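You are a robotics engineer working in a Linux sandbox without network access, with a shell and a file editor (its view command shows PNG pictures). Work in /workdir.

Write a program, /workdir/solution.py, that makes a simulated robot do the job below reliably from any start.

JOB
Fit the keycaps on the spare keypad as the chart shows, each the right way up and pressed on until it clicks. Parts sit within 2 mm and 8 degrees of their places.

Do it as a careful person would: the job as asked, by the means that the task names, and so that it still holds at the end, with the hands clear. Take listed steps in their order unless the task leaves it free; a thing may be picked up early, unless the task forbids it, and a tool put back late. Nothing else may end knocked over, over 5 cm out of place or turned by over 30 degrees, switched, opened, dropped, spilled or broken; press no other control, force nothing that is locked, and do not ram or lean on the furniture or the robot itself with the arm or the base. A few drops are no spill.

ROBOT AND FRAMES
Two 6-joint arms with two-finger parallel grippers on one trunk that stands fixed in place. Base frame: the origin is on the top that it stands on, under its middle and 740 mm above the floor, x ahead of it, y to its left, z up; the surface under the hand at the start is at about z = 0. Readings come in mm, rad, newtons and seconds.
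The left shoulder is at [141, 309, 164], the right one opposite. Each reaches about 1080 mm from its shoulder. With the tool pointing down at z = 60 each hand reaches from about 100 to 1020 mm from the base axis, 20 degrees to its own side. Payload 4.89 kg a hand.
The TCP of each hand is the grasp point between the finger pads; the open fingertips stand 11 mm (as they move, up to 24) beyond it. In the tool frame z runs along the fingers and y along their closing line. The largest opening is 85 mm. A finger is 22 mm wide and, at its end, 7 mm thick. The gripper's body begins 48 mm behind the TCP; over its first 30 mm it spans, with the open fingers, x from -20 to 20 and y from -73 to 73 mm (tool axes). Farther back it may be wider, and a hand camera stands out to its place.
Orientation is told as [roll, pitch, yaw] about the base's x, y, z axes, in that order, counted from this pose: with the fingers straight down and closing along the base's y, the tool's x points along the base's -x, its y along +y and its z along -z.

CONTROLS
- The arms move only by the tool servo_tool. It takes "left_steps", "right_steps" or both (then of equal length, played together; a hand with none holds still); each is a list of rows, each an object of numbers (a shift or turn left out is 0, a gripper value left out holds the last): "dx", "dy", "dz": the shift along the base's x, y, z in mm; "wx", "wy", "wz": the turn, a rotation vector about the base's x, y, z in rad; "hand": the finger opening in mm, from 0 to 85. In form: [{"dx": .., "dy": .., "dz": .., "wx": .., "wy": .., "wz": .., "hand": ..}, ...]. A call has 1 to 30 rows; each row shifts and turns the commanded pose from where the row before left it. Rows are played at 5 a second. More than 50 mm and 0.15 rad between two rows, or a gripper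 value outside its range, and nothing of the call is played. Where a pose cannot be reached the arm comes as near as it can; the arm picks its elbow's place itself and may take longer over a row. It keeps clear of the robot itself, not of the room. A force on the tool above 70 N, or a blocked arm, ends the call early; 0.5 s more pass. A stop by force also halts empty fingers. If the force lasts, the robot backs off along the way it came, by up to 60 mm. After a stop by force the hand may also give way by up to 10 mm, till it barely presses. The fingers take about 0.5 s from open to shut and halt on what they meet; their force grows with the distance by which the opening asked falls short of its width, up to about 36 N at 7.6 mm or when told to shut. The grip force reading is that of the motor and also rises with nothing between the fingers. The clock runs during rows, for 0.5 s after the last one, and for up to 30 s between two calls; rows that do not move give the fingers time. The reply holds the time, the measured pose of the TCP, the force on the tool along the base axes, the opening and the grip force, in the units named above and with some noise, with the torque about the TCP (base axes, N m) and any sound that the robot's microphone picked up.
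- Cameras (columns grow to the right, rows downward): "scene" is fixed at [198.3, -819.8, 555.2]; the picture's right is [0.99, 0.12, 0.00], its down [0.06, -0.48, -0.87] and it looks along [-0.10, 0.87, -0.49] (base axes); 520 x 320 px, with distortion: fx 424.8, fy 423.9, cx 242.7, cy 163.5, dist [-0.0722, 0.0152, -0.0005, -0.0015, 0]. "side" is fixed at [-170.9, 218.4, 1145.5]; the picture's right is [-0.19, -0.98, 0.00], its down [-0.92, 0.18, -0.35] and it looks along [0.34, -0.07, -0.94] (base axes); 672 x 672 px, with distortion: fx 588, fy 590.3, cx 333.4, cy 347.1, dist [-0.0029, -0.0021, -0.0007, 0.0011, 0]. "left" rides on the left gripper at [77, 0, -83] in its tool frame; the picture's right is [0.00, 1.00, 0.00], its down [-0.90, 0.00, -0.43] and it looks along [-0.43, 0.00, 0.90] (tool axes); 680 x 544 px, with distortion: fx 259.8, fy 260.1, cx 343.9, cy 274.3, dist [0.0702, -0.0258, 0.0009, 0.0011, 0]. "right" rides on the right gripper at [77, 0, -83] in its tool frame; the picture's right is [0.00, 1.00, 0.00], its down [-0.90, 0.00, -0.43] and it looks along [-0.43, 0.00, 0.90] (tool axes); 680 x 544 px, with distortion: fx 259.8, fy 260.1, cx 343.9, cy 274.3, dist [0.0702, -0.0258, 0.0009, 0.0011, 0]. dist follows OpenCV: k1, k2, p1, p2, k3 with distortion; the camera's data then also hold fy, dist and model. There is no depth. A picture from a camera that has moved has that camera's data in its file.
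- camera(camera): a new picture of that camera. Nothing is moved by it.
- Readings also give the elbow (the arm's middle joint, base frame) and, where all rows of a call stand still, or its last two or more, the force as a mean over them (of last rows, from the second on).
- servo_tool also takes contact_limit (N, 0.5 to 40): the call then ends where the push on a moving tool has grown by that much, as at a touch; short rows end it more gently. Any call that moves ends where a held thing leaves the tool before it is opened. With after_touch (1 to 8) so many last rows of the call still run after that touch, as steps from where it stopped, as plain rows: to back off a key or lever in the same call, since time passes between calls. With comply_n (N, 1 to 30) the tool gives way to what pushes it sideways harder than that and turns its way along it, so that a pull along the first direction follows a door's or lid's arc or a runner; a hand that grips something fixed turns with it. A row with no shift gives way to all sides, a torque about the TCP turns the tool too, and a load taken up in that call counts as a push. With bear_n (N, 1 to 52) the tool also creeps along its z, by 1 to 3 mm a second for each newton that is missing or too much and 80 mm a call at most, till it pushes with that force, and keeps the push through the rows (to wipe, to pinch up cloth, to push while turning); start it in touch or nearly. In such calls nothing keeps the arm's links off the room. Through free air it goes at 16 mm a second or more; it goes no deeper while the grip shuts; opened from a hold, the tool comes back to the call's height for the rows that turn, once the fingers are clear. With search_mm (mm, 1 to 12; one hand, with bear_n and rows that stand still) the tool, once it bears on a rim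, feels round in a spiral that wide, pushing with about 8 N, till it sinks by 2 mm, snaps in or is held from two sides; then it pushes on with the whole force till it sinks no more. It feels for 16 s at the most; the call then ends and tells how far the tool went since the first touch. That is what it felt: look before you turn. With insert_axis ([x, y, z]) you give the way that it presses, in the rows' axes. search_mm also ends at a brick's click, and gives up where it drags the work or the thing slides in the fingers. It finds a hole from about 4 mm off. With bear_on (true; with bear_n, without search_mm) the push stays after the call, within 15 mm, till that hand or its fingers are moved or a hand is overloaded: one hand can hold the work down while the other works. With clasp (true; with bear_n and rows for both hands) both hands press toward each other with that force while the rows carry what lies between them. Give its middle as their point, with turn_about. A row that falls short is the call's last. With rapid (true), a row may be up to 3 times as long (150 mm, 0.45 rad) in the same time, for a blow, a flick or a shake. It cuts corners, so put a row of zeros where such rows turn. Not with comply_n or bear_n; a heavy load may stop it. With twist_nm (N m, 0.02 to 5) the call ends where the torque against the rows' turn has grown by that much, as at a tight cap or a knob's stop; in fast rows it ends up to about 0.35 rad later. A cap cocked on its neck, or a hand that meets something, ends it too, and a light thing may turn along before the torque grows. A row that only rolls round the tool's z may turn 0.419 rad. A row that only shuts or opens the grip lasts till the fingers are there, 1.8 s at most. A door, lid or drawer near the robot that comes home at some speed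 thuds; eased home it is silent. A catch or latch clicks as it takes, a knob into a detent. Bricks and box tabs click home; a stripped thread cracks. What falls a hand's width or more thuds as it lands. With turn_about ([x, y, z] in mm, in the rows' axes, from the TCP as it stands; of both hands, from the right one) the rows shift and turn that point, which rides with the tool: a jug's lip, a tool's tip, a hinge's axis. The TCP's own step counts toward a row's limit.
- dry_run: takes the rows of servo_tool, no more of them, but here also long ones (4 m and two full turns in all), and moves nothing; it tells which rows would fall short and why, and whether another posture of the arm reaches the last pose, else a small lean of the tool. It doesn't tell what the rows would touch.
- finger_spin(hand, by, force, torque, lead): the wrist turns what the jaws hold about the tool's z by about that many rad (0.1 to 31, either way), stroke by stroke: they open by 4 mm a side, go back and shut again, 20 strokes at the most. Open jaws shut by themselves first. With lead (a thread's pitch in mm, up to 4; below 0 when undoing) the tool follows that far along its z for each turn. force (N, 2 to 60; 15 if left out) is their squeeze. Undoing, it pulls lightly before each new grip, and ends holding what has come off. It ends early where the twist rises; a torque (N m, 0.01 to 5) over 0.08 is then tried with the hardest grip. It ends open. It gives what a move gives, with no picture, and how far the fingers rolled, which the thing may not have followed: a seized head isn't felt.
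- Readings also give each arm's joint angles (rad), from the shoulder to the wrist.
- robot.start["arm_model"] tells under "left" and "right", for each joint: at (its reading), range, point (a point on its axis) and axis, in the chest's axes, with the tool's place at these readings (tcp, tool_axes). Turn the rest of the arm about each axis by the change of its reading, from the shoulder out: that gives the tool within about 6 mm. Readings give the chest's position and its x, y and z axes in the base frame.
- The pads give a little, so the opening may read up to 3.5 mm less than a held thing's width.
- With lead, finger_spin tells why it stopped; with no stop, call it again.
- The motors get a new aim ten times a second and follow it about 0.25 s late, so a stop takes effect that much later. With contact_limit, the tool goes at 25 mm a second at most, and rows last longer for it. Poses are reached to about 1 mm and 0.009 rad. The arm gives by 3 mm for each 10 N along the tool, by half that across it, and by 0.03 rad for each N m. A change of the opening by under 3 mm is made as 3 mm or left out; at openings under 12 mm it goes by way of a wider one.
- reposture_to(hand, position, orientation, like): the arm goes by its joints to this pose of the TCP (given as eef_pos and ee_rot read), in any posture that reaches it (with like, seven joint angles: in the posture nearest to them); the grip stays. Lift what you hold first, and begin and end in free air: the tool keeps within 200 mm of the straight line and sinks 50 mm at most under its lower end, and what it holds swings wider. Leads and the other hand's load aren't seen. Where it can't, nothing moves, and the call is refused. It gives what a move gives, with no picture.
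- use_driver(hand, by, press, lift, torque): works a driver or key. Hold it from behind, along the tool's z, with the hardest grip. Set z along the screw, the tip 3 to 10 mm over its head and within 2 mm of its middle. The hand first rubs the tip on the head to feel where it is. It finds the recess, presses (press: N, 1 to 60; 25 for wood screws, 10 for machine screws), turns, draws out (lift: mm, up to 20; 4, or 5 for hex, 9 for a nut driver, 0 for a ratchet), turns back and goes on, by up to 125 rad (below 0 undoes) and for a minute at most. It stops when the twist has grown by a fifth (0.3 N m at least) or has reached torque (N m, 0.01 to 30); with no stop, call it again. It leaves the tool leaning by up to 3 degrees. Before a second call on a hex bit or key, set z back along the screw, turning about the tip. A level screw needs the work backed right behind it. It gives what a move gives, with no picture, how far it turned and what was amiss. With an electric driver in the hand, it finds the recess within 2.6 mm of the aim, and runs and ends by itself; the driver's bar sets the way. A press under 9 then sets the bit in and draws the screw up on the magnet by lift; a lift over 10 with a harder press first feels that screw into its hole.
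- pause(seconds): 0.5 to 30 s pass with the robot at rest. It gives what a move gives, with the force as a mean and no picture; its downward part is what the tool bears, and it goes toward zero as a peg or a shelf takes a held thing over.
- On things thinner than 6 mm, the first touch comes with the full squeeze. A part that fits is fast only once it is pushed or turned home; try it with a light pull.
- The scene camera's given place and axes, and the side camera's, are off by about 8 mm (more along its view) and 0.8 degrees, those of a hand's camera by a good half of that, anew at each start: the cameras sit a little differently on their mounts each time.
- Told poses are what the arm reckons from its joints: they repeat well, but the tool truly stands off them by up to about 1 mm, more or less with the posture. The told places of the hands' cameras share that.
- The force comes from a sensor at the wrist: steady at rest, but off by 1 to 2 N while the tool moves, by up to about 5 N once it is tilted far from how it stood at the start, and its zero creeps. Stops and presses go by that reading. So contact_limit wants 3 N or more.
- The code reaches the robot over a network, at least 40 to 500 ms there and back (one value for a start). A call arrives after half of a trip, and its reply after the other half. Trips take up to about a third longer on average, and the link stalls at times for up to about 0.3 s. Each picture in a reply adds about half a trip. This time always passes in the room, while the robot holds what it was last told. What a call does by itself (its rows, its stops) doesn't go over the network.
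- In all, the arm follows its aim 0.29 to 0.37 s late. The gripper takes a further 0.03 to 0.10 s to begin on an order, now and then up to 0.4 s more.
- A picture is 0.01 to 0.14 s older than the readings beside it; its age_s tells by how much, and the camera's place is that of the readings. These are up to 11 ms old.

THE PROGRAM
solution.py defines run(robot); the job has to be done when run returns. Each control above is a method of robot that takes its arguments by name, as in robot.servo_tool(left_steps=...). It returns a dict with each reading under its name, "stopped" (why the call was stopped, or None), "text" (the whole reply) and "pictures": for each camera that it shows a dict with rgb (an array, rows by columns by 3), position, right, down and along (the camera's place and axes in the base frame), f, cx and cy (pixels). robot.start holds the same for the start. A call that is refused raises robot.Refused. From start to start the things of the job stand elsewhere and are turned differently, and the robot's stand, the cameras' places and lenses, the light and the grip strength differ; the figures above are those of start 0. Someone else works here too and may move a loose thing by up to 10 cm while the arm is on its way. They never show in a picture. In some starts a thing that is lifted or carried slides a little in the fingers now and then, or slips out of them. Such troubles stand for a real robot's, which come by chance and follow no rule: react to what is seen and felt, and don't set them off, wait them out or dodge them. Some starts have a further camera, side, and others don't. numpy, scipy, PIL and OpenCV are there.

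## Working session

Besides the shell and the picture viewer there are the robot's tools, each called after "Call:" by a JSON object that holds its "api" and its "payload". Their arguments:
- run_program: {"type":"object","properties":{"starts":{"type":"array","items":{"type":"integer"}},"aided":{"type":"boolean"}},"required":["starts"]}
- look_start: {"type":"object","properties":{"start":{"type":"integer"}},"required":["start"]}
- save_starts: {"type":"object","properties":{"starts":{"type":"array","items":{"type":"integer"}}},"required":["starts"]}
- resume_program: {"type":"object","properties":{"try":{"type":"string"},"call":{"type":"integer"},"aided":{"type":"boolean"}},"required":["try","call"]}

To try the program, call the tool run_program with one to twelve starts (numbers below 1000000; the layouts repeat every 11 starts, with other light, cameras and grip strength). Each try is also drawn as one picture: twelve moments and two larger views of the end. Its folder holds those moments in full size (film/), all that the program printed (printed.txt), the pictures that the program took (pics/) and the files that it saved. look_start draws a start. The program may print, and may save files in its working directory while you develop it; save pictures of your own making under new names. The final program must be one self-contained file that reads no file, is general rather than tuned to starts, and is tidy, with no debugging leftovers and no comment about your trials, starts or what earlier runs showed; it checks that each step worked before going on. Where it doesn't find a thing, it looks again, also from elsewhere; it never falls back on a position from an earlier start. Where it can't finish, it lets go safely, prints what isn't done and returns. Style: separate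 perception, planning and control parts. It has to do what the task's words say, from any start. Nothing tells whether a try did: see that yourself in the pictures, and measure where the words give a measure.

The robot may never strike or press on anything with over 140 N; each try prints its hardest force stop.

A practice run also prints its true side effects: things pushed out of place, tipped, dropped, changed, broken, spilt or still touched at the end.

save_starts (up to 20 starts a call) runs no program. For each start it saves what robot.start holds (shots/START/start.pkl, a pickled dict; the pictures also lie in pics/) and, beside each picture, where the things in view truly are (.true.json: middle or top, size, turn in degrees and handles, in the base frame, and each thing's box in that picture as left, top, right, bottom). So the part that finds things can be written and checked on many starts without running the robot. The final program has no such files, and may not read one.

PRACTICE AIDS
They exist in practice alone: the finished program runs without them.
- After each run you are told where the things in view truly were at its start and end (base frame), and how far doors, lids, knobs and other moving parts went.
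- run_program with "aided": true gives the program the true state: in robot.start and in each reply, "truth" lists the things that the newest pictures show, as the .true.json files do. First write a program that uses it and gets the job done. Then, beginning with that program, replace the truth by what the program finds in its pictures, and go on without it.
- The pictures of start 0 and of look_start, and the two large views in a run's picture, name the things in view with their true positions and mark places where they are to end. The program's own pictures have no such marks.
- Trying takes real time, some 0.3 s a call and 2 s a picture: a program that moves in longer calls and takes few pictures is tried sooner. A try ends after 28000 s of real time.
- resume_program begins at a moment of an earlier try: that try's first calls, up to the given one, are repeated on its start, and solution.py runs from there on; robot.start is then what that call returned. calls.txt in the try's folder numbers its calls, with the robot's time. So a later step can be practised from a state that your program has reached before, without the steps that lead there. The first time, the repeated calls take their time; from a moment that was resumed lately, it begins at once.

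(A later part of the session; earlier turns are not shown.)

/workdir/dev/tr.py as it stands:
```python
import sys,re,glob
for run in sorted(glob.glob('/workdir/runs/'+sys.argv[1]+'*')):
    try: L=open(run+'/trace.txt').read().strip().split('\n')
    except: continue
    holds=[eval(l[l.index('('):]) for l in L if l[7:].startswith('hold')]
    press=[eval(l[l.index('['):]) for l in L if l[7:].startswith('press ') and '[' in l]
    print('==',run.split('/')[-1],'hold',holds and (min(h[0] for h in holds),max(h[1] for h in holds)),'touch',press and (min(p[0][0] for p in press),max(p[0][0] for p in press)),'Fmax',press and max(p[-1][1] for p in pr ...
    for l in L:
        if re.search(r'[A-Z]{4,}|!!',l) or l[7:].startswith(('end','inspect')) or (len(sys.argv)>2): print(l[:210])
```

Call:
{"api": "run_program", "payload": {"starts": [102,103,104,105,106,107,108,109,110,111,112]}}

```text
start 102: the program ran to its end; ended at 893 s after 583 calls; force stops 0; side effects: none; picture: runs/028_start102/film.png
truly, at the start (base frame, mm): seven keycap middle [14.0, -269.0, 7.0], turned 150.0 degrees; eight keycap middle [176.0, 262.0, 7.0], turned 110.0 degrees; nine keycap middle [98.0, -85.0, 7.0], turned 3.0 degrees; four keycap middle [245.0, 262.0, 7.0], turned -72.0 degrees; five keycap middle [276.0, -351.0, 7.0], turned -74.0 degrees; six keycap middle [84.0, 140.0, 7.0], turned -41.0 degrees; one keycap middle [48.0, 244.0, 7.0], turned 126.0 degrees; two keycap middle [-32.0, -210.0, 7.0], turned 96.0 degrees; three keycap middle [10.0, 307.0, 7.0], turned 99.0 degrees; clear keycap middle [37.0, 77.0, 7.0], turned -52.0 degrees; delete keycap middle [143.0, -223.0, 7.0], turned -87.0 degrees; double zero keycap middle [86.0, -185.0,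 7.0], turned -76.0 degrees; zero keycap middle [283.0, 152.0, 7.0], turned -16.0 degrees; enter keycap middle [191.0, -281.0, 7.0], turned -171.0 degrees; keypad chart middle [449.0, 44.0, 133.0], turned -87.0 degrees
truly, at the end (base frame, mm): seven keycap middle [206.0, 29.0, 33.0], turned -90.0 degrees; eight keycap middle [206.0, 4.0, 33.0], turned -89.0 degrees; nine keycap middle [206.0, -20.0, 33.0], turned -91.0 degrees; four keycap middle [181.0, 30.0, 33.0], turned -91.0 degrees; five keycap middle [181.0, 4.0, 33.0], turned -89.0 degrees; six keycap middle [181.0, -20.0, 33.0], turned -91.0 degrees; one keycap middle [156.0, 30.0, 33.0], turned -90.0 degrees; two keycap middle [156.0, 4.0, 33.0], turned -89.0 degrees; three keycap middle [156.0, -20.0, 33.0], turned -90.0 degrees; clear keycap middle [206.0, -46.0, 33.0], turned -90.0 degrees; delete keycap middle [181.0, -46.0, 33.0], turned -90.0 degrees; double zero keycap middle [131.0, -21.0, 33.0], turned -90.0 degrees; zero keycap middle [131.0, 17.0, 33.0], turned -90.0 degrees; enter keycap middle [143.0, -45.0, 33.0], turned -90.0 degrees; keypad chart middle [449.0, 44.0, 133.0], turned -87.0 degrees
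All keycaps are fitted.

start 103: the program ran to its end; ended at 823 s after 584 calls; force stops 0; side effects: none; picture: runs/028_start103/film.png
truly, at the start (base frame, mm): seven keycap middle [57.0, -77.0, 7.0], turned -7.0 degrees; eight keycap middle [102.0, 181.0, 7.0], turned -101.0 degrees; nine keycap middle [188.0, -162.0, 7.0], turned -37.0 degrees; four keycap middle [206.0, 224.0, 7.0], turned -81.0 degrees; five keycap middle [168.0, -315.0, 7.0], turned 170.0 degrees; six keycap middle [9.0, 74.0, 7.0], turned 64.0 degrees; one keycap middle [170.0, 266.0, 7.0], turned -114.0 degrees; two keycap middle [48.0, -216.0, 7.0], turned 124.0 degrees; three keycap middle [-1.0, 125.0, 7.0], turned 122.0 degrees; clear keycap middle [73.0, 71.0, 7.0], turned -31.0 degrees; delete keycap middle [248.0, -267.0, 7.0], turned -68.0 degrees; double zero keycap middle [73.0, -123.0, 7.0], turned 141.0 degrees; zero keycap middle [196.0, 126.0, 7.0], turned -110.0 degrees; enter keycap middle [299.0, -206.0, 7.0], turned 176.0 degrees; keypad chart middle [434.0, 32.0, 133.0], turned -93.0 degrees
truly, at the end (base frame, mm): seven keycap middle [205.0, 30.0, 33.0], turned -90.0 degrees; eight keycap middle [205.0, 5.0, 33.0], turned -90.0 degrees; nine keycap middle [206.0, -20.0, 33.0], turned -90.0 degrees; four keycap middle [180.0, 30.0, 33.0], turned -90.0 degrees; five keycap middle [180.0, 5.0, 33.0], turned -90.0 degrees; six keycap middle [181.0, -20.0, 33.0], turned -90.0 degrees; one keycap middle [155.0, 30.0, 33.0], turned -90.0 degrees; two keycap middle [155.0, 5.0, 33.0], turned -90.0 degrees; three keycap middle [156.0, -20.0, 33.0], turned -91.0 degrees; clear keycap middle [206.0, -45.0, 33.0], turned -90.0 degrees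; delete keycap middle [181.0, -45.0, 33.0], turned -90.0 degrees; double zero keycap middle [131.0, -20.0, 33.0], turned -90.0 degrees; zero keycap middle [130.0, 17.0, 33.0], turned -90.0 degrees; enter keycap middle [143.0, -45.0, 33.0], turned -90.0 degrees; keypad chart middle [434.0, 32.0, 133.0], turned -93.0 degrees
All keycaps are fitted.

start 104: the program ran to its end; ended at 877 s after 642 calls; force stops 0; side effects: none; picture: runs/028_start104/film.png
truly, at the start (base frame, mm): seven keycap middle [16.0, -220.0, 7.0], turned -88.0 degrees; eight keycap middle [85.0, 306.0, 7.0], turned 147.0 degrees; nine keycap middle [72.0, -1.0, 7.0], turned 178.0 degrees; four keycap middle [261.0, 288.0, 7.0], turned 116.0 degrees; five keycap middle [212.0, -248.0, 7.0], turned -36.0 degrees; six keycap middle [11.0, 152.0, 7.0], turned -51.0 degrees; one keycap middle [323.0, 281.0, 7.0], turned -29.0 degrees; three keycap middle [99.0, 266.0, 7.0], turned -11.0 degrees; clear keycap middle [164.0, 203.0, 7.0], turned 23.0 degrees; delete keycap middle [61.0, -113.0, 7.0], turned 143.0 degrees; double zero keycap middle [157.0, -131.0, 7.0], turned 48.0 degrees; zero keycap middle [116.0, 123.0, 7.0], turned -63.0 degrees; enter keycap middle [282.0, -133.0, 7.0], turned -138.0 degrees; keypad chart middle [454.0, 23.0, 133.0], turned -99.0 degrees
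truly, at the end (base frame, mm): seven keycap middle [206.0, 29.0, 33.0], turned -91.0 degrees; eight keycap middle [206.0, 4.0, 33.0], turned -90.0 degrees; nine keycap middle [206.0, -20.0, 33.0], turned -89.0 degrees; four keycap middle [181.0, 30.0, 33.0], turned -90.0 degrees; five keycap middle [181.0, 4.0, 33.0], turned -90.0 degrees; six keycap middle [181.0, -20.0, 33.0], turned -90.0 degrees; one keycap middle [156.0, 30.0, 33.0], turned -88.0 degrees; two keycap middle [156.0, 4.0, 33.0], turned -90.0 degrees; three keycap middle [156.0, -21.0, 33.0], turned -90.0 degrees; clear keycap middle [206.0, -46.0, 33.0], turned -90.0 degrees; delete keycap middle [181.0, -45.0, 33.0], turned -91.0 degrees; double zero keycap middle [131.0, -21.0, 33.0], turned -90.0 degrees; zero keycap middle [131.0, 17.0, 33.0], turned -90.0 degrees; enter keycap middle [143.0, -45.0, 33.0], turned -90.0 degrees; keypad chart middle [454.0, 23.0, 133.0], turned -99.0 degrees
All keycaps are fitted.

start 105: the program ran to its end; ended at 937 s after 602 calls; force stops 0; side effects: none; picture: runs/028_start105/film.png
truly, at the start (base frame, mm): seven keycap middle [43.0, -193.0, 7.0], turned -28.0 degrees; eight keycap middle [44.0, 172.0, 7.0], turned -78.0 degrees; nine keycap middle [71.0, -87.0, 7.0], turned -141.0 degrees; four keycap middle [126.0, 226.0, 7.0], turned 44.0 degrees; five keycap middle [-5.0, -209.0, 7.0], turned 153.0 degrees; six keycap middle [-26.0, 93.0, 7.0], turned -80.0 degrees; one keycap middle [112.0, 296.0, 7.0], turned -137.0 degrees; three keycap middle [97.0, 106.0, 7.0], turned -49.0 degrees; clear keycap middle [227.0, 189.0, 7.0], turned 100.0 degrees; delete keycap middle [169.0, -305.0, 7.0], turned 154.0 degrees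; double zero keycap middle [97.0, -239.0, 7.0], turned 94.0 degrees; zero keycap middle [294.0, 216.0, 7.0], turned -118.0 degrees; enter keycap middle [137.0, -153.0, 7.0], turned 12.0 degrees; keypad chart middle [395.0, -84.0, 133.0], turned -73.0 degrees
truly, at the end (base frame, mm): seven keycap middle [206.0, 29.0, 33.0], turned -90.0 degrees; eight keycap middle [206.0, 4.0, 33.0], turned -90.0 degrees; nine keycap middle [206.0, -20.0, 33.0], turned -90.0 degrees; four keycap middle [181.0, 29.0, 33.0], turned -90.0 degrees; five keycap middle [181.0, 5.0, 33.0], turned -89.0 degrees; six keycap middle [181.0, -21.0, 33.0], turned -90.0 degrees; one keycap middle [156.0, 29.0, 33.0], turned -90.0 degrees; two keycap middle [156.0, 5.0, 33.0], turned -91.0 degrees; three keycap middle [156.0, -21.0, 33.0], turned -90.0 degrees; clear keycap middle [206.0, -45.0, 33.0], turned -90.0 degrees; delete keycap middle [181.0, -45.0, 33.0], turned -90.0 degrees; double zero keycap middle [131.0, -20.0, 33.0], turned -90.0 degrees; zero keycap middle [131.0, 17.0, 33.0], turned -90.0 degrees; enter keycap middle [143.0, -45.0, 33.0], turned -90.0 degrees; keypad chart middle [395.0, -84.0, 133.0], turned -73.0 degrees
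All keycaps are fitted.

start 106: the program ran to its end; ended at 891 s after 553 calls; force stops 0; side effects: none; picture: runs/028_start106/film.png
truly, at the start (base frame, mm): seven keycap middle [3.0, -183.0, 7.0], turned 85.0 degrees; eight keycap middle [81.0, 234.0, 7.0], turned 93.0 degrees; nine keycap middle [231.0, -150.0, 7.0], turned 145.0 degrees; four keycap middle [72.0, 106.0, 7.0], turned -87.0 degrees; five keycap middle [83.0, -270.0, 7.0], turned 179.0 degrees; six keycap middle [-19.0, 199.0, 7.0], turned 44.0 degrees; one keycap middle [217.0, 232.0, 7.0], turned 14.0 degrees; two keycap middle [127.0, -254.0, 7.0], turned 117.0 degrees; three keycap middle [-8.0, 252.0, 7.0], turned 165.0 degrees; clear keycap middle [165.0, 155.0, 7.0], turned 23.0 degrees; delete keycap middle [224.0, -214.0, 7.0], turned 177.0 degrees; double zero keycap middle [98.0, -212.0, 7.0], turned 166.0 degrees; zero keycap middle [223.0, 129.0, 7.0], turned 175.0 degrees; enter keycap middle [319.0, -269.0, 7.0], turned -52.0 degrees; keypad chart middle [438.0, 53.0, 133.0], turned -82.0 degrees
truly, at the end (base frame, mm): seven keycap middle [206.0, 30.0, 33.0], turned -91.0 degrees; eight keycap middle [206.0, 4.0, 33.0], turned -90.0 degrees; nine keycap middle [206.0, -21.0, 33.0], turned -92.0 degrees; four keycap middle [181.0, 30.0, 33.0], turned -90.0 degrees; five keycap middle [181.0, 5.0, 33.0], turned -90.0 degrees; six keycap middle [181.0, -20.0, 33.0], turned -90.0 degrees; one keycap middle [156.0, 30.0, 33.0], turned -90.0 degrees; two keycap middle [156.0, 5.0, 33.0], turned -90.0 degrees; three keycap middle [156.0, -20.0, 33.0], turned -90.0 degrees; clear keycap middle [206.0, -46.0, 33.0], turned -90.0 degrees; delete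 keycap middle [181.0, -45.0, 33.0], turned -90.0 degrees; double zero keycap middle [131.0, -21.0, 33.0], turned -91.0 degrees; zero keycap middle [131.0, 17.0, 33.0], turned -90.0 degrees; enter keycap middle [143.0, -45.0, 33.0], turned -90.0 degrees; keypad chart middle [438.0, 53.0, 133.0], turned -82.0 degrees
All keycaps are fitted.

start 107: the program ran to its end; ended at 839 s after 545 calls; force stops 0; side effects: none; picture: runs/028_start107/film.png
truly, at the start (base frame, mm): seven keycap middle [31.0, -227.0, 7.0], turned -92.0 degrees; eight keycap middle [81.0, 230.0, 7.0], turned -98.0 degrees; nine keycap middle [254.0, -104.0, 7.0], turned -59.0 degrees; four keycap middle [142.0, 239.0, 7.0], turned -31.0 degrees; five keycap middle [261.0, -229.0, 7.0], turned -174.0 degrees; six keycap middle [47.0, 116.0, 7.0], turned -106.0 degrees; one keycap middle [98.0, 169.0, 7.0], turned -142.0 degrees; two keycap middle [133.0, -194.0, 7.0], turned 31.0 degrees; three keycap middle [-21.0, 113.0, 7.0], turned -49.0 degrees; clear keycap middle [242.0, 139.0, 7.0], turned 54.0 degrees; delete keycap middle [211.0, -121.0, 7.0], turned 99.0 degrees; double zero keycap middle [19.0, -136.0, 7.0], turned -75.0 degrees; zero keycap middle [258.0, 200.0, 7.0], turned 40.0 degrees; enter keycap middle [191.0, -263.0, 7.0], turned -166.0 degrees; keypad chart middle [431.0, -52.0, 133.0], turned -101.0 degrees
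truly, at the end (base frame, mm): seven keycap middle [206.0, 30.0, 33.0], turned -90.0 degrees; eight keycap middle [206.0, 5.0, 33.0], turned -90.0 degrees; nine keycap middle [206.0, -21.0, 33.0], turned -90.0 degrees; four keycap middle [181.0, 30.0, 33.0], turned -90.0 degrees; five keycap middle [181.0, 4.0, 33.0], turned -87.0 degrees; six keycap middle [181.0, -21.0, 33.0], turned -90.0 degrees; one keycap middle [156.0, 29.0, 33.0], turned -90.0 degrees; two keycap middle [156.0, 4.0, 33.0], turned -90.0 degrees; three keycap middle [156.0, -20.0, 33.0], turned -90.0 degrees; clear keycap middle [206.0, -45.0, 33.0], turned -90.0 degrees; delete keycap middle [181.0, -46.0, 33.0], turned -90.0 degrees; double zero keycap middle [131.0, -21.0, 33.0], turned -90.0 degrees; zero keycap middle [131.0, 17.0, 33.0], turned -90.0 degrees; enter keycap middle [143.0, -45.0, 33.0], turned -90.0 degrees; keypad chart middle [431.0, -52.0, 133.0], turned -101.0 degrees
All keycaps are fitted.

start 108: the program ran to its end; ended at 880 s after 616 calls; force stops 0; side effects: none; picture: runs/028_start108/film.png
truly, at the start (base frame, mm): seven keycap middle [29.0, -174.0, 7.0], turned -143.0 degrees; eight keycap middle [71.0, 277.0, 7.0], turned 104.0 degrees; nine keycap middle [299.0, -2.0, 7.0], turned 35.0 degrees; four keycap middle [230.0, 238.0, 7.0], turned -99.0 degrees; five keycap middle [71.0, -103.0, 7.0], turned -106.0 degrees; six keycap middle [4.0, 204.0, 7.0], turned 140.0 degrees; one keycap middle [159.0, 310.0, 7.0], turned 177.0 degrees; two keycap middle [96.0, -189.0, 7.0], turned 51.0 degrees; three keycap middle [148.0, 361.0, 7.0], turned 167.0 degrees; clear keycap middle [121.0, 201.0, 7.0], turned -169.0 degrees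; delete keycap middle [228.0, -7.0, 7.0], turned 41.0 degrees; double zero keycap middle [61.0, 61.0, 7.0], turned -23.0 degrees; zero keycap middle [214.0, 314.0, 7.0], turned -24.0 degrees; enter keycap middle [224.0, -118.0, 7.0], turned -26.0 degrees; keypad chart middle [461.0, 63.0, 133.0], turned -93.0 degrees
truly, at the end (base frame, mm): seven keycap middle [206.0, 129.0, 33.0], turned -88.0 degrees; eight keycap middle [206.0, 104.0, 33.0], turned -90.0 degrees; nine keycap middle [206.0, 80.0, 33.0], turned -89.0 degrees; four keycap middle [181.0, 130.0, 33.0], turned -90.0 degrees; five keycap middle [181.0, 104.0, 33.0], turned -89.0 degrees; six keycap middle [181.0, 80.0, 33.0], turned -90.0 degrees; one keycap middle [156.0, 129.0, 33.0], turned -89.0 degrees; two keycap middle [156.0, 105.0, 33.0], turned -90.0 degrees; three keycap middle [156.0, 79.0, 33.0], turned -90.0 degrees; clear keycap middle [206.0, 55.0, 33.0], turned -90.0 degrees; delete keycap middle [181.0, 55.0, 33.0], turned -89.0 degrees; double zero keycap middle [131.0, 79.0, 33.0], turned -89.0 degrees; zero keycap middle [131.0, 117.0, 33.0], turned -90.0 degrees; enter keycap middle [143.0, 54.0, 33.0], turned -90.0 degrees; keypad chart middle [461.0, 63.0, 133.0], turned -93.0 degrees
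All keycaps are fitted.

start 109: the program ran to its end; ended at 862 s after 608 calls; force stops 0; side effects: none; picture: runs/028_start109/film.png
truly, at the start (base frame, mm): seven keycap middle [120.0, -162.0, 7.0], turned -74.0 degrees; eight keycap middle [35.0, 313.0, 7.0], turned -51.0 degrees; nine keycap middle [79.0, -127.0, 7.0], turned 57.0 degrees; four keycap middle [84.0, 91.0, 7.0], turned -83.0 degrees; five keycap middle [156.0, -258.0, 7.0], turned -54.0 degrees; six keycap middle [42.0, 69.0, 7.0], turned 176.0 degrees; one keycap middle [116.0, 288.0, 7.0], turned 79.0 degrees; two keycap middle [33.0, -255.0, 7.0], turned -28.0 degrees; three keycap middle [42.0, 258.0, 7.0], turned -100.0 degrees; clear keycap middle [141.0, 122.0, 7.0], turned -1.0 degrees; delete keycap middle [211.0, -243.0, 7.0], turned 1.0 degrees; double zero keycap middle [-32.0, -115.0, 7.0], turned -56.0 degrees; zero keycap middle [214.0, 203.0, 7.0], turned -43.0 degrees; enter keycap middle [246.0, -148.0, 7.0], turned 22.0 degrees; keypad chart middle [447.0, -83.0, 133.0], turned -104.0 degrees
truly, at the end (base frame, mm): seven keycap middle [206.0, 29.0, 33.0], turned -90.0 degrees; eight keycap middle [206.0, 4.0, 33.0], turned -90.0 degrees; nine keycap middle [206.0, -20.0, 33.0], turned -90.0 degrees; four keycap middle [181.0, 30.0, 33.0], turned -90.0 degrees; five keycap middle [181.0, 4.0, 33.0], turned -88.0 degrees; six keycap middle [181.0, -21.0, 33.0], turned -90.0 degrees; one keycap middle [156.0, 30.0, 33.0], turned -89.0 degrees; two keycap middle [156.0, 4.0, 33.0], turned -90.0 degrees; three keycap middle [156.0, -21.0, 33.0], turned -90.0 degrees; clear keycap middle [206.0, -45.0, 33.0], turned -90.0 degrees;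 delete keycap middle [181.0, -46.0, 33.0], turned -90.0 degrees; double zero keycap middle [131.0, -21.0, 33.0], turned -90.0 degrees; zero keycap middle [131.0, 17.0, 33.0], turned -90.0 degrees; enter keycap middle [143.0, -45.0, 33.0], turned -90.0 degrees; keypad chart middle [447.0, -83.0, 133.0], turned -104.0 degrees
All keycaps are fitted.

start 110: the program ran to its end; ended at 979 s after 601 calls; force stops 0; side effects: none; picture: runs/028_start110/film.png
truly, at the start (base frame, mm): seven keycap middle [26.0, -231.0, 7.0], turned -1.0 degrees; eight keycap middle [-2.0, 303.0, 7.0], turned 102.0 degrees; nine keycap middle [87.0, -132.0, 7.0], turned -67.0 degrees; four keycap middle [186.0, 197.0, 7.0], turned 109.0 degrees; five keycap middle [139.0, -181.0, 7.0], turned -116.0 degrees; six keycap middle [30.0, 154.0, 7.0], turned 24.0 degrees; one keycap middle [218.0, 266.0, 7.0], turned 125.0 degrees; two keycap middle [67.0, -309.0, 7.0], turned 55.0 degrees; three keycap middle [82.0, 201.0, 7.0], turned -124.0 degrees; clear keycap middle [243.0, 98.0, 7.0], turned 63.0 degrees; delete keycap middle [68.0, -252.0, 7.0], turned 99.0 degrees; double zero keycap middle [130.0, -235.0, 7.0], turned 112.0 degrees; zero keycap middle [345.0, 274.0, 7.0], turned -27.0 degrees; enter keycap middle [234.0, -254.0, 7.0], turned -150.0 degrees; keypad chart middle [449.0, -80.0, 133.0], turned -105.0 degrees
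truly, at the end (base frame, mm): seven keycap middle [206.0, 30.0, 33.0], turned -91.0 degrees; eight keycap middle [206.0, 4.0, 33.0], turned -89.0 degrees; nine keycap middle [206.0, -21.0, 33.0], turned -90.0 degrees; four keycap middle [181.0, 30.0, 33.0], turned -90.0 degrees; five keycap middle [181.0, 5.0, 33.0], turned -90.0 degrees; six keycap middle [181.0, -20.0, 33.0], turned -88.0 degrees; one keycap middle [156.0, 29.0, 33.0], turned -90.0 degrees; two keycap middle [156.0, 5.0, 33.0], turned -89.0 degrees; three keycap middle [156.0, -21.0, 33.0], turned -90.0 degrees; clear keycap middle [206.0, -46.0, 33.0], turned -90.0 degrees; delete keycap middle [181.0, -46.0, 33.0], turned -90.0 degrees; double zero keycap middle [131.0, -21.0, 33.0], turned -88.0 degrees; zero keycap middle [131.0, 17.0, 33.0], turned -90.0 degrees; enter keycap middle [143.0, -45.0, 33.0], turned -90.0 degrees; keypad chart middle [449.0, -80.0, 133.0], turned -105.0 degrees
All keycaps are fitted.

start 111: the program ran to its end; ended at 785 s after 596 calls; force stops 0; side effects: none; picture: runs/028_start111/film.png
truly, at the start (base frame, mm): seven keycap middle [12.0, -116.0, 7.0], turned -94.0 degrees; eight keycap middle [142.0, 193.0, 7.0], turned -28.0 degrees; nine keycap middle [124.0, -192.0, 7.0], turned 55.0 degrees; four keycap middle [281.0, 199.0, 7.0], turned -46.0 degrees; five keycap middle [167.0, -249.0, 7.0], turned 145.0 degrees; six keycap middle [56.0, 107.0, 7.0], turned -149.0 degrees; one keycap middle [170.0, 263.0, 7.0], turned 141.0 degrees; two keycap middle [83.0, -259.0, 7.0], turned -153.0 degrees; three keycap middle [-28.0, 74.0, 7.0], turned 124.0 degrees; clear keycap middle [292.0, 44.0, 7.0], turned 79.0 degrees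; delete keycap middle [200.0, -204.0, 7.0], turned 179.0 degrees; double zero keycap middle [138.0, -147.0, 7.0], turned 32.0 degrees; zero keycap middle [233.0, 148.0, 7.0], turned 144.0 degrees; enter keycap middle [343.0, -253.0, 7.0], turned 46.0 degrees; keypad chart middle [461.0, 57.0, 133.0], turned -98.0 degrees
truly, at the end (base frame, mm): seven keycap middle [206.0, 29.0, 33.0], turned -90.0 degrees; eight keycap middle [206.0, 5.0, 33.0], turned -90.0 degrees; nine keycap middle [206.0, -20.0, 33.0], turned -91.0 degrees; four keycap middle [181.0, 30.0, 33.0], turned -90.0 degrees; five keycap middle [181.0, 5.0, 33.0], turned -90.0 degrees; six keycap middle [181.0, -20.0, 33.0], turned -90.0 degrees; one keycap middle [156.0, 30.0, 33.0], turned -90.0 degrees; two keycap middle [156.0, 4.0, 33.0], turned -90.0 degrees; three keycap middle [156.0, -21.0, 33.0], turned -90.0 degrees; clear keycap middle [206.0, -46.0, 33.0], turned -90.0 degrees; delete keycap middle [181.0, -46.0, 33.0], turned -90.0 degrees; double zero keycap middle [131.0, -20.0, 33.0], turned -90.0 degrees; zero keycap middle [131.0, 17.0, 33.0], turned -90.0 degrees; enter keycap middle [143.0, -45.0, 33.0], turned -90.0 degrees; keypad chart middle [461.0, 57.0, 133.0], turned -98.0 degrees
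All keycaps are fitted.

start 112: the program ran to its end; ended at 1075 s after 635 calls; force stops 0; side effects: none; picture: runs/028_start112/film.png
truly, at the start (base frame, mm): seven keycap middle [6.0, -298.0, 7.0], turned -78.0 degrees; eight keycap middle [99.0, 90.0, 7.0], turned 177.0 degrees; nine keycap middle [85.0, -194.0, 7.0], turned -67.0 degrees; four keycap middle [250.0, 192.0, 7.0], turned -104.0 degrees; five keycap middle [165.0, -331.0, 7.0], turned -130.0 degrees; six keycap middle [70.0, -110.0, 7.0], turned 143.0 degrees; one keycap middle [88.0, 173.0, 7.0], turned 60.0 degrees; two keycap middle [175.0, -428.0, 7.0], turned 61.0 degrees; three keycap middle [107.0, 240.0, 7.0], turned -52.0 degrees; clear keycap middle [101.0, 39.0, 7.0], turned -12.0 degrees; delete keycap middle [115.0, -269.0, 7.0], turned -26.0 degrees; double zero keycap middle [-5.0, -148.0, 7.0], turned -79.0 degrees; zero keycap middle [192.0, 124.0, 7.0], turned 137.0 degrees; enter keycap middle [197.0, -258.0, 7.0], turned 28.0 degrees; keypad chart middle [350.0, -175.0, 133.0], turned -84.0 degrees
truly, at the end (base frame, mm): seven keycap middle [206.0, -70.0, 33.0], turned -90.0 degrees; eight keycap middle [206.0, -95.0, 33.0], turned -92.0 degrees; nine keycap middle [206.0, -121.0, 33.0], turned -90.0 degrees; four keycap middle [181.0, -70.0, 33.0], turned -90.0 degrees; five keycap middle [181.0, -95.0, 33.0], turned -89.0 degrees; six keycap middle [181.0, -120.0, 33.0], turned -91.0 degrees; one keycap middle [156.0, -71.0, 33.0], turned -91.0 degrees; two keycap middle [156.0, -95.0, 33.0], turned -88.0 degrees; three keycap middle [156.0, -120.0, 33.0], turned -90.0 degrees; clear keycap middle [206.0, -145.0, 33.0], turned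 -90.0 degrees; delete keycap middle [181.0, -146.0, 33.0], turned -90.0 degrees; double zero keycap middle [131.0, -121.0, 33.0], turned -90.0 degrees; zero keycap middle [131.0, -83.0, 33.0], turned -90.0 degrees; enter keycap middle [143.0, -146.0, 33.0], turned -90.0 degrees; keypad chart middle [350.0, -175.0, 133.0], turned -84.0 degrees
All keycaps are fitted.
```

```bash
cd /workdir && python dev/tr.py 028 | cut -c1-200 | grep -v REFUSED | head -120
```

```text
== 028_start102 hold (0.95, 0.6) touch (1.4, 1.7) Fmax 23.6
 377 l take CLR(0.97) [36.3 77.   7. ] tilt 0 rpy [   0.   -15.  -141.7] INDIRECT 55 w 20.1 20.0 
 385 l SET DOWN CLR(1.00) [ 40. 120.   7.] tilt 0 rpy [  -0.2  -15.1 -180. ]
 537 r take 3(0.99) [  9.6 306.4   7. ] tilt 0 rpy [  0.  -15.   98.7] INDIRECT 56 w 20.1 20.0 
 545 r SET DOWN 3(1.00) [ 40. 240.   7.] tilt 0 rpy [  0.3 -14.7  89.9]
 581 r inspect [] worst (0.98, 0.2)
 583 r end 892.6 missing []
== 028_start103 hold (0.97, 0.6) touch (1.4, 2.0) Fmax 39.9
 380 l take 6(0.99) [ 8.3 73.7  7. ] tilt 0 rpy [   0.   -15.  -115.3] INDIRECT 55 w 20.0 20.0 
 388 l SET DOWN 6(1.00) [ 40. 120.   7.] tilt 0 rpy [  -0.2  -14.9 -179.9]
 438 l take CLR(0.99) [72.4 71.1  7. ] tilt 0 rpy [-12.   -0.  -31.1] INDIRECT 130 w 21.2 21.2 
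 446 l SET DOWN CLR(1.00) [ 70. 120.   7.] tilt 0 rpy [0.3 0.2 0. ]
 582 r inspect [] worst (0.99, 0.1)
 584 r end 822.7 missing []
== 028_start104 hold (0.97, 0.9) touch (1.2, 1.6) Fmax 37.2
 351 l take 2(0.99) [  30.2 -312.8    7. ] tilt 0 rpy [   0.   -30.  -110.4] INDIRECT 80 w 20.0 20.0 
 359 l SET DOWN 2(1.00) [ 100. -240.    7.] tilt 0 rpy [  0.  -29.8 -90.1]
 403 l take 9(0.99) [71.8 -1.2  7. ] tilt 0 rpy [ 0. 30. -2.] INDIRECT 97 w 20.0 20.0 
 413 l SET DOWN 9(1.00) [ 100. -120.    7.] tilt 0 rpy [ 0.1 29.5 -0. ]
 598 r take 8(0.99) [ 83.7 306.    7. ] tilt 0 rpy [ -0.  45. -33.] INDIRECT 85 w 20.0 20.0 
 606 r SET DOWN 8(1.00) [130. 270.   7.] tilt 0 rpy [ 0.  45.3  0. ]
 640 r inspect [] worst (0.99, 0.1)
 642 r end 876.8 missing []
== 028_start105 hold (0.96, 0.8) touch (1.3, 1.8) Fmax 36.6
 463 l take 2(0.99) [ -12.3 -329.8    7. ] tilt 0 rpy [  0. -22. -59.] INDIRECT 62 w 19.9 20.0 
 471 l SET DOWN 2(1.00) [  40. -240.    7.] tilt 0 rpy [  0.  -21.9  -0.2]
 557 r take 1(0.98) [112.  296.4   7. ] tilt 0 rpy [  0. -15. 133.] INDIRECT 55 w 19.9 20.0 
 565 r SET DOWN 1(1.00) [130. 270.   7.] tilt 0 rpy [  0.2 -15.   89.7]
 600 r inspect [] worst (0.99, 0.0)
 602 r end 937.1 missing []
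== 028_start106 hold (0.96, 0.9) touch (1.5, 1.8) Fmax 37.7
 241 l TAKE FAILED 00(0.99) [  98.2 -211.5    7. ] tilt 0 rpy [ 0.   0.  76.2] direct 0 w 31.9 20.0 ('stopped in row 13 (left hand): the force on the tool changed', [180.7, -45.5, 65.0])
 350 l EXAMINE 00 [ 152.5 -161.2    7. ] (15, 15, 6) -> 00(1.00) [ 152.3 -161.2    7. ] tilt 0
 551 r inspect [] worst (0.99, 0.1)
 553 r end 890.9 missing []
== 028_start107 hold (0.96, 1.2) touch (0.9, 1.1) Fmax 37.3
  83 l LOOK DEL(0.96) [ 210.9 -121.6    7. ] tilt 0 -> None
 543 r inspect [] worst (0.99, 0.2)
 545 r end 838.8 missing []
== 028_start108 hold (0.97, 0.7) touch (1.6, 2.0) Fmax 35.8
 317 l take 00(0.99) [61.2 61.2  7. ] tilt 0 rpy [ 0.  15.  66.9] INDIRECT 90 w 19.9 20.0 
 325 l SET DOWN 00(1.00) [ 40. 120.   7.] tilt 0 rpy [-0.1 15.2 -0.1]
 512 r take 8(0.99) [ 70.9 276.7   7. ] tilt 0 rpy [ -0.  -15.  104.6] INDIRECT 55 w 19.9 20.0 
 520 r SET DOWN 8(1.00) [ 70. 240.   7.] tilt 0 rpy [  0.  -15.   89.9]
 568 r take 3(0.99) [147.8 361.6   7. ] tilt 0 rpy [  0.  -30.  167.3] INDIRECT 70 w 19.9 20.0 
 576 r SET DOWN 3(1.00) [190. 330.   7.] tilt 0 rpy [ -0.3 -30.2 180.3]
 614 r inspect [] worst (0.99, 0.1)
 616 r end 879.5 missing []
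== 028_start109 hold (0.94, 0.7) touch (1.5, 2.1) Fmax 36.3
 391 l take 6(0.99) [42.5 68.9  7. ] tilt 0 rpy [  0.  -15.  -93.6] INDIRECT 55 w 20.1 20.0 
 399 l SET DOWN 6(1.00) [ 40. 120.   7.] tilt 0 rpy [   0.   -14.9 -180.5]
 567 r take 8(0.99) [ 34.4 313.5   7. ] tilt 0 rpy [ -0.   45.  -51.5] INDIRECT 85 w 20.1 20.0 
 575 r SET DOWN 8(1.00) [ 40. 240.   7.] tilt 0 rpy [ 0.  45.1  0.1]
 606 r inspect [] worst (0.99, 0.2)
 608 r end 861.8 missing []
== 028_start110 hold (0.97, 1.0) touch (1.2, 1.6) Fmax 37.8
 427 l take 2(0.99) [  66.3 -309.6    7. ] tilt 0 rpy [   0.   -30.  -125.4] INDIRECT 82 w 20.0 20.0 
 435 l SET DOWN 2(1.00) [ 130. -270.    7.] tilt 0 rpy [ -0.4 -30.2 -89.9]
 555 r take 8(0.98) [ -1.6 303.2   7. ] tilt 0 rpy [  0.  -15.  101.7] INDIRECT 55 w 20.0 20.0 
 563 r SET DOWN 8(1.00) [ 40. 240.   7.] tilt 0 rpy [  0.  -14.6  90. ]
 599 r inspect [] worst (0.99, 0.2)
 601 r end 978.8 missing []
== 028_start111 hold (0.96, 0.8) touch (1.2, 1.9) Fmax 35.7
  93 l TAKE FAILED CLR(0.99) [291.9  44.5   7. ] tilt 0 rpy [   0.     0.  -100.9] direct 0 w 32.1 20.0 None
 394 l EXAMINE CLR [311.9 111.2   7. ] (15, 15, 6) -> CLR(1.00) [311.5 111.2   7. ] tilt 0
 445 l take 3(0.98) [-28.1  73.8   7. ] tilt 0 rpy [  0.  -15.  -56.2] INDIRECT 55 w 20.1 20.0 
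 453 l SET DOWN 3(1.00) [ 40. 120.   7.] tilt 0 rpy [ -0.2 -15.1   0.3]
 594 r inspect [] worst (0.99, 0.0)
 596 r end 784.9 missing []
== 028_start112 hold (0.97, 0.8) touch (0.9, 1.9) Fmax 36.7
 348 l take 7(0.99) [   6.8 -297.9    7. ] tilt 0 rpy [  0. -15. -78.] INDIRECT 55 w 20.0 20.0 
 356 l SET DOWN 7(1.00) [  40. -240.    7.] tilt 0 rpy [  0.1 -15.3 -90.2]
 401 l take 6(0.99) [  69.9 -110.2    7. ] tilt 0 rpy [  0.    0.  -37.1] INDIRECT 76 w 20.0 20.0 
 409 l SET DOWN 6(1.00) [  40. -180.    7.] tilt 0 rpy [ 0.  -0.3  0.2]
 527 r take 5(0.99) [ 164.9 -331.7    7. ] tilt 0 rpy [ 0.  30.  49.5] INDIRECT 70 w 20.0 20.0 
 535 r SET DOWN 5(1.00) [  40. -150.    7.] tilt 0 rpy [-0.1 30.2 -0.1]
 585 r take 2(0.99) [ 174.5 -428.4    7. ] tilt 0 rpy [  0.   45.  -29.3] INDIRECT 90 w 20.0 20.0 
 595 r SET DOWN 2(1.00) [190. 120.   7.] tilt 0 rpy [  0.   45.  -90.2]
 633 r inspect [] worst (0.98, 0.2)
 635 r end 1075.2 missing []
```

```bash
cd /workdir && cut -c1-170 src/b2_legends.py; cat src/b3_keypad.py src/b4_chart.py
```

```text
# ---- The legends ----

# One-bit PNG of the legends side by side, in the order of NAMES: 18 mm square each, 6 pixels to the mm.
LEGEND_SHEET = """
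iVBORw0KGgoAAAANSUhEUgAABegAAABsAQAAAAA5pG9ZAAAI7klEQVR42u1bTYrkyBX+Qil3alF0aVmLgZRvUDsPGLrkE/gKdYReDmYgA3vhXnnmAoa+
yahMg2fnOoAXwjSmluqmwKpGqTcLKaX3QvGkUFfT44UeVJLKULz/v3hSARtssMEGG6yCY/H1aN1YdnFZPx/hnhohi+VL1fDdEBGV7MbDeHFDRFwFlwOO
SyJi+CUtIvsMviMAwBV2/EeO8Dtc6Ltv0+Fr7iy9zj10JrT2wO2zub8FmN4MY8VYKZgDibZgRg2kjsScVgJcPZt7C2Q+PQEvIARzQLf6i7k9I61rdmcX
D1Ss5d5IDV1I5XDBHAXreK+0XZJWPiLZFd8B2OPbtdxH0ge4qdOp6f1GwsQ/BLR8TyKMZ8862wO4mrGawkDc//XAtZZ9pkeqPiVoGRbv171TGbuS+0Tq
MQ8NzRjrfSqZUM8GqjlQTMkvRq2WLnxMlgFiTc3fLHpcp/h15o7Ozm38uMvJjqCckABv/SvpRC8pi+ZoLswU7jPczfnDIA4dTcY9WqeT4jTcVwEAawju
uF89pd5oXuc5eT5yJXBUJ375Z7lZ2Phk/pCzlUeFYIY8Zyb6+ZHRixGvk6HjnriHXIsb3n+SxAlKeDfSp+6Hbx+MMRibJUELRTtw/hFAgved7ffh3Oct
qpEVwVP9VrZReaulRdEs5hKLEZm/4iio99QEP9gIwN87pHXTdXRlQH/cYD9WaHL6viNXN9WiQRyvjpwnUCvT2Ij9psHlgPBAwLHpO1HctDgQbloAe2r3
FXCgBsCBKhiial94dW+buVRdaItmJt23Wl7OhZVGxaSdR/V+lXR/GXYAMrxEBCRJBmBHVLwC6gNRM+BtGKVmzk51UKPg4IjVFa6cygwdRSq9U+opMx3G
iHEwJpAHaOUJkXDamWiqw6tExDqhrJOBtUm5Z3tuTcduNI04zERKzBfjmdsqrT0o3F3loLzaY5leqdP6W3Lrt2F6SoL6H48GrJL8pUfZsyatEzhOXcyZ
2YzTy842eUVIqU3C+gk4PA5sGXy4YETukHCHLpEBFdB6Io9Orm2JM8xFmzlRW1V1ERLyB37D9v7YOfNdDgBFBpxMdq7pOQB8SJ7ifnvFKXw/oytRarNW
86OJVWjRCjlPadEgfeeBVSxlTPWs92bGOUWpzfU+mlQUpWGylZ5U3Hj2177wq+dz9mIeFxe7ZsafZX/RLlEZNdHlroYVodpTBSmMeTuTR3ZWPU8yK1W4
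zRqtXOeK9K0iXbQqMTiNQq2fxA+NarI0x3MhopH7KCieurtZpzSpu+NcKW/KndU6jUtbc/tlHnMmjYx/Mo7Pm3DdC/hWL0mxOuGz0grV6Ea8lW7DQoH5
QAD3rAONOZZ4/oSf+pNGK6W+XhiAZBPkMVPHat3v9IIqQ/DCv0CyXr98ueC21XBE6GSOd2QHbw7hvvannXTSUlj+RWCuxE12xGyc2HEuf2e9gZhTKPdG
DWIKThFar9wsT1ZKnyuWv+32RgGkK78nykahcIuvCR0TzteuYm4qtM7vG6iNwr/SOR5Lse12nvF8sbWuFk8YvgNJyw1on/htH2dmeLHDTqr7Xqq3d8wF
6uRzdE8m13unzLFS7rX/Du4EPPQAULIO+cVk8B100vh5IG0wSRdMcb9hD+RE8yyJFsGufopxOXhvE1ytUsXzI8DY2GsKA0Kl+FGCN4zo/QLxh0i1yDnn
LDWsVkkQh1a0xTykPwm34pUhpT+xdPQImk2b/55ir1k0LOs+c6IoFqEY+QWrdZ5aHqonfLTcmv1FfSbSmr7Q+tPeMvc5BYwXFs7bJJTB5tUw6XyaUOLa
nudRS7XFtgGjDS0he7ORbE15v1woSo3c7Ft8Zpc2p6dEC3emgLwOGMc1gzJtDgBxO9eCpHNtTvNsufKZH4zribE0ceZWvITl/kjr7kbxanxhqH1eVkzk
i8efrxpHyVVolxY2d52f3jDz2WrWpZN+6HD9DXZUA2UKIL/tavRLWAxPGs5RS8EnsnVK1SK90fEXZ/Ev/8PWbmwNUA1Dr3tnqqXoUUiHPc+qcSK2WhaL
9y9xL2YisFXJ1P7poIBoKXen2kD1yZgIp5CcZebbKJ+prfND6a8mkTYgGGNez/BkA/NRpffAZ+2U0VkQcfKt3STVnFd51Mah2U5nONI0Gs03IuNBmVBG
nXSl3CwjsyLwc62N1ySQABXbWZZjn3Yqww+cDz3Zomm7o0/bmaHCyZjsH8D3OKVjr6U+L7CnUB+OxXfxjKhUHd3YQTv2J6Dq3yp7wqcnA+AOMfCO0m6a
xoi/GXVf6NXWLbUzKr0StyVaUoyFpqJzANa4LVoAd50jGbZfTw1Rz6MMzlwptde40LJfidtRxYWR6mB2tZFYYjOrAxrUeLWmM+n1UtwI22ZsneeLP95f
azY6/PBa8PvTyLLqKwBen5ltwoqDBw5E7NH8kb/8eUlEIzX3bdLjQMkQf0HgIK4uObtHgXBP55dVd0RU9Z/BEE07GTtpcy38o5nAA2WqH7mvBuItgKr/
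XMf9zEQrW4PH8tRJgUm4HH8r+8913NchI8VzxioCmKp1bktXU/loqgKw69+qa1YcLGYah1a5ytyK1vgkK3oBVlTHjvt2RaSTnrsaNhARLLZOa1r7hLzH
CcA9Pq3lnlbEShvS3pO4yt3mvmKWeBwHoe8BPLpvqARErVVfQJzAo750L9zrXpe+9G0ik4E90F/B/duwSQfps7tG6vituBJ+LuOSVsSoxv0DnoImNrlL
rR6HYhwFHnDSjmE/8hvrj19kFlPIzDiY70aURjjv6LFB8d55FY8hvJHIOS2DDTbYYIMNNthggw20Fq2DahyBDJ2ZWNrrS5crl8p1uwTsKwCmfNd1yEYM
jVLeJ8ulRF9KVy5drdolBUsuiag9/B7rnnimv5ZzqIJNnuP6pz1LsGrs8+Ug+rpabL8m9+3/eb6J/GfntVD+6tyfJywqVF+O7OLsq3JnGeOuanl60P+D
7JGnZ1/u/WfZl4K/fJP+7TxGP5ZAXPaK2ddH+t9f//tqcWbxqrp4d3t+YXDXEW6wwQYbbLDBBhts8JnwCxuXUo9QbpOEAAAAAElFTkSuQmCC
"""
LEGENDS = dict(zip(NAMES, np.hsplit(
    cv2.imdecode(np.frombuffer(base64.b64decode(LEGEND_SHEET), np.uint8), cv2.IMREAD_GRAYSCALE) / 255.0, len(NAMES))))
DARK_LEGENDS = ("DEL", "ENT")


def legend_shades(name, places, blur):
    """How light the top of a cap looks at places (x, y) when it is blurred by that many mm."""
    picture = cv2.GaussianBlur(LEGENDS[name], (0, 0), 6 * blur, borderType=cv2.BORDER_CONSTANT)
    ink = map_coordinates(picture, [53.5 - 6 * places[..., 1], 53.5 + 6 * places[..., 0]], order=1)
    return -ink if name in DARK_LEGENDS else ink


@functools.cache
def legend_pattern(name, blur, scale=1.0, height=CAP_HEIGHT / 2):
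    axis = np.linspace(-8.4, 8.4, 33 if blur < 0.6 else 22)
    places = grid(axis, axis)
    return Pattern(np.column_stack([places * scale, np.full(len(places), height)]), legend_shades(name, places, blur), True)


def fit_legend(name, view, starts):
    """Frame of the cap near one of the starts whose legend fits the picture best, whatever its sharpness; and the score."""
    pixel = view.pixel_size(starts[0, :3, 3])
    patterns = [legend_pattern(name, round(min(blur * pixel, 1.5), 1)) for blur in (0.4, 0.6, 0.9)]
    rough, _ = patterns[-1].refine([view], patterns[-1].search(view, starts)[0], (0, 1, 5))
    return max(patterns, key=lambda pattern: pattern.scores(view, rough[None])[0]).refine([view], rough, (0, 1, 5))


# ---- The keypad ----

STEMS = np.column_stack([PITCH * grid(np.arange(4) - 1.5, np.arange(4) - 1.5), np.full(16, STEM_TOP)])
KEY_FIELD = Pattern.of_groups(
    (np.repeat(STEMS - [0, 0, 3], 3, axis=0), 1.0),
    (grid(PITCH * np.arange(-2, 3), PITCH * np.arange(-1.5, 2), [28]) * [0.97, 1, 1], 0.0),
    (grid(PITCH * np.arange(-1.5, 2), PITCH * np.arange(-2, 3), [28]) * [1, 0.97, 1], 0.0),
)
LOGO = grid(np.arange(-20, 20.1, 0.5), np.arange(-68, -62.9, 1.0), [22])


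def find_key_field(view, near, reach, turn, heights=(0,)):
    """Frame of the stems, but for quarter turns, sought within reach and turn of a frame; and its score."""
    shifts = np.arange(-reach, reach + 1, 4)
    frames = near @ level_frames(grid(shifts, shifts, heights, np.arange(-turn, turn + 0.01, 0.07)))
    coarse, _ = KEY_FIELD.search(view.blurred(2.5 / view.pixel_size(near[:3, 3])), frames)
    return KEY_FIELD.refine([view.blurred(2.0 / view.pixel_size(coarse[:3, 3]))], coarse, (0, 1, 2, 5))


def face_the_reader(views, keypad):
    """The quarter turn of the keypad's frame that has the maker's name on the reader's side."""
    turned = [keypad @ level_frame(0, 0, 0, k * np.pi / 2) for k in range(4)]

    def lettering(candidate):
        points = apply(candidate, LOGO)
        shown = [view.sample(points) for view in views if in_free_field(view.frame, points).all()]
        return np.median([np.percentile(light, 85) for light in shown]) if shown else 0

    return max(turned, key=lettering)


def stem_faces():
    """Corners of the top, the four bevels and the four sides of a stem, from the middle of its top."""
    top, shoulder, foot = (np.column_stack([SQUARE * half, np.full(4, z)]) for half, z in ((2.54, 0), (4.1, -1.6), (4.1, -10)))
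    walls = [[low[i], low[i - 3], high[i - 3], high[i]] for low, high in ((shoulder, top), (foot, shoulder)) for i in range(4)]
    return np.array([top] + walls)


def locate_stem(view, stem):
    """Pixel of a stem's top, found by fitting its shaded faces near the given frame; None if they do not fit."""
    quads = view.project(apply(stem, stem_faces()))
    edges = np.roll(quads, -1, 1) - quads
    facing = (quads[..., 0] * edges[..., 1] - quads[..., 1] * edges[..., 0]).sum(1) < -1
    quads, edges = quads[facing], edges[facing]
    inward = edges[..., ::-1] * [1, -1] / np.linalg.norm(edges, axis=-1, keepdims=True)
    (left, top), (right, bottom) = (quads.min((0, 1)) - 3).astype(int), (quads.max((0, 1)) + 5).astype(int)
    if min(left, top) < 0 or right > view.light.shape[1] or bottom > view.light.shape[0]:
        return None
    light = view.light[top:bottom, left:right]
    pixels = grid(range(top, bottom), range(left, right))[:, ::-1]
    shift = np.zeros(2)
    for _ in range(6):
        within = ndtr(((pixels[:, None, None] - quads - shift) * inward).sum(-1) / PICTURE_BLUR)
        cover = np.clip(within[..., :2] + within[..., 2:] - 1, 0, 1).prod(-1)
        basis = np.column_stack([cover, np.ones(len(cover))])
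        model = (basis @ np.linalg.lstsq(basis, light.ravel())[0]).reshape(light.shape)
        slopes = [slope.ravel() for slope in np.gradient(model)[::-1]]
        shift -= np.clip(np.linalg.lstsq(np.column_stack([basis, *slopes]), light.ravel())[0][-2:], -1.5, 1.5)
    return view.project(stem[:3, 3]) + shift if (light - model).std() < 0.35 * light.std() else None


def sight_stems(view, keypad):
    """The stems that a view shows clearly, each with its pixel."""
    field, score = find_key_field(view, keypad, 48, 0.07, range(-20, 21, 5))
    shown = STEMS[in_free_field(view.frame, apply(field, STEMS))] if score > 0.7 else []
    found = [(stem, locate_stem(view, field @ frame(stem))) for stem in shown]
    return [(stem, pixel) for stem, pixel in found if pixel is not None]


def calibrate(views, keypad):
    """Frame of the keypad and correction of the camera's mount that explain the stems; None if too few views agree."""
    def unpack(values):
        return level_frame(*values[:2], 0, values[2]), nudge(values[3:])

    def misfits(values):
        field, mount = unpack(values)
        return [(view.project(apply(field, stems), view.told @ mount) - pixels).ravel() for view, stems, pixels in sightings]

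    sightings = [(view, sight_stems(view, keypad)) for view in views]
    sightings = [(view, *map(np.array, zip(*found))) for view, found in sightings if len(found) >= 6]
    start = np.r_[keypad[:2, 3], yaw_of(keypad), np.zeros(6)]
    while len(sightings) >= 5:
        fit = least_squares(lambda values: np.concatenate(misfits(values)), start, loss="soft_l1", f_scale=0.5, x_scale="jac")
        errors = [np.abs(misfit).mean() for misfit in misfits(fit.x)]
        if max(errors) < 1:
            return unpack(fit.x)
        del sightings[np.argmax(errors)]
    return None

# ---- The chart ----

CHART_BOARD = frame((0, 0, CHART_FOOT)) @ nudge([0, 0, 0, CHART_LEAN, 0, 0])


def chart_pattern(spacing, band):
    """The light board and its dark panel within a band about their border, from the middle of the board's foot."""
    places = grid(np.arange(-204, 205, spacing), np.arange(5, CHART_LENGTH - 4, spacing), [0])
    outside = box_distance(places[:, :2], *CHART_PANEL)
    return Pattern(apply(CHART_BOARD, places[np.abs(outside) < band]), ndtr(outside[np.abs(outside) < band] / 2))


def find_chart(view):
    """Frame of the chart's board (x along its foot, y up its face), and the score."""
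    frames = level_frames(grid(np.arange(200, 520, 14), np.arange(-350, 300, 14), [0], np.radians(np.arange(-130, -45, 6))))
    foot, _ = chart_pattern(25, 200).search(view.blurred(6), frames)
    for blur, spacing, band, free in ((5, 6, 200, (0, 1, 5)), (3, 3, 12, range(6)), (1.5, 2, 6.5, range(6))):
        foot, score = chart_pattern(spacing, band).refine([view.blurred(blur)], foot, free)
    return foot @ CHART_BOARD, score


def read_chart(view, board):
    """Column and row of the middle of each cap, and the score of the worst-read legend."""
    shifts = grid(np.arange(-6, 7, 1.5), np.arange(-6, 7, 1.5))

    def score(name, cell):
        middle = np.array(CHART_KEYS) + CHART_PITCH * cell_offset(*cell)
        frames = board @ level_frames(np.column_stack([middle + shifts, np.zeros((len(shifts), 2))]))
        return max(legend_pattern(name, 0.6, scale, 0.0).search(view, frames)[1] for scale in (2.2, 2.35, 2.5))

    cells, scores, free = {}, [], set(itertools.product(range(4), range(4)))
    small = [name for name in NAMES if keys_spanned(name) == (1, 1)]
    for name in (name for name in NAMES if name not in small):
        step = np.array(keys_spanned(name)) - 1
        pairs = [(cell, tuple(cell + step)) for cell in sorted(free) if tuple(cell + step) in free]
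        best, pair = max((score(name, np.mean(pair, 0)), pair) for pair in pairs)
        cells[name] = tuple(np.mean(pair, 0))
        scores.append(best)
        free -= set(pair)
    free = sorted(free)
    table = np.array([[score(name, cell) for cell in free] for name in small])
    rows, columns = linear_sum_assignment(-table)
    cells.update({small[row]: free[column] for row, column in zip(rows, columns)})
    return cells, min(*scores, *table[rows, columns])
```

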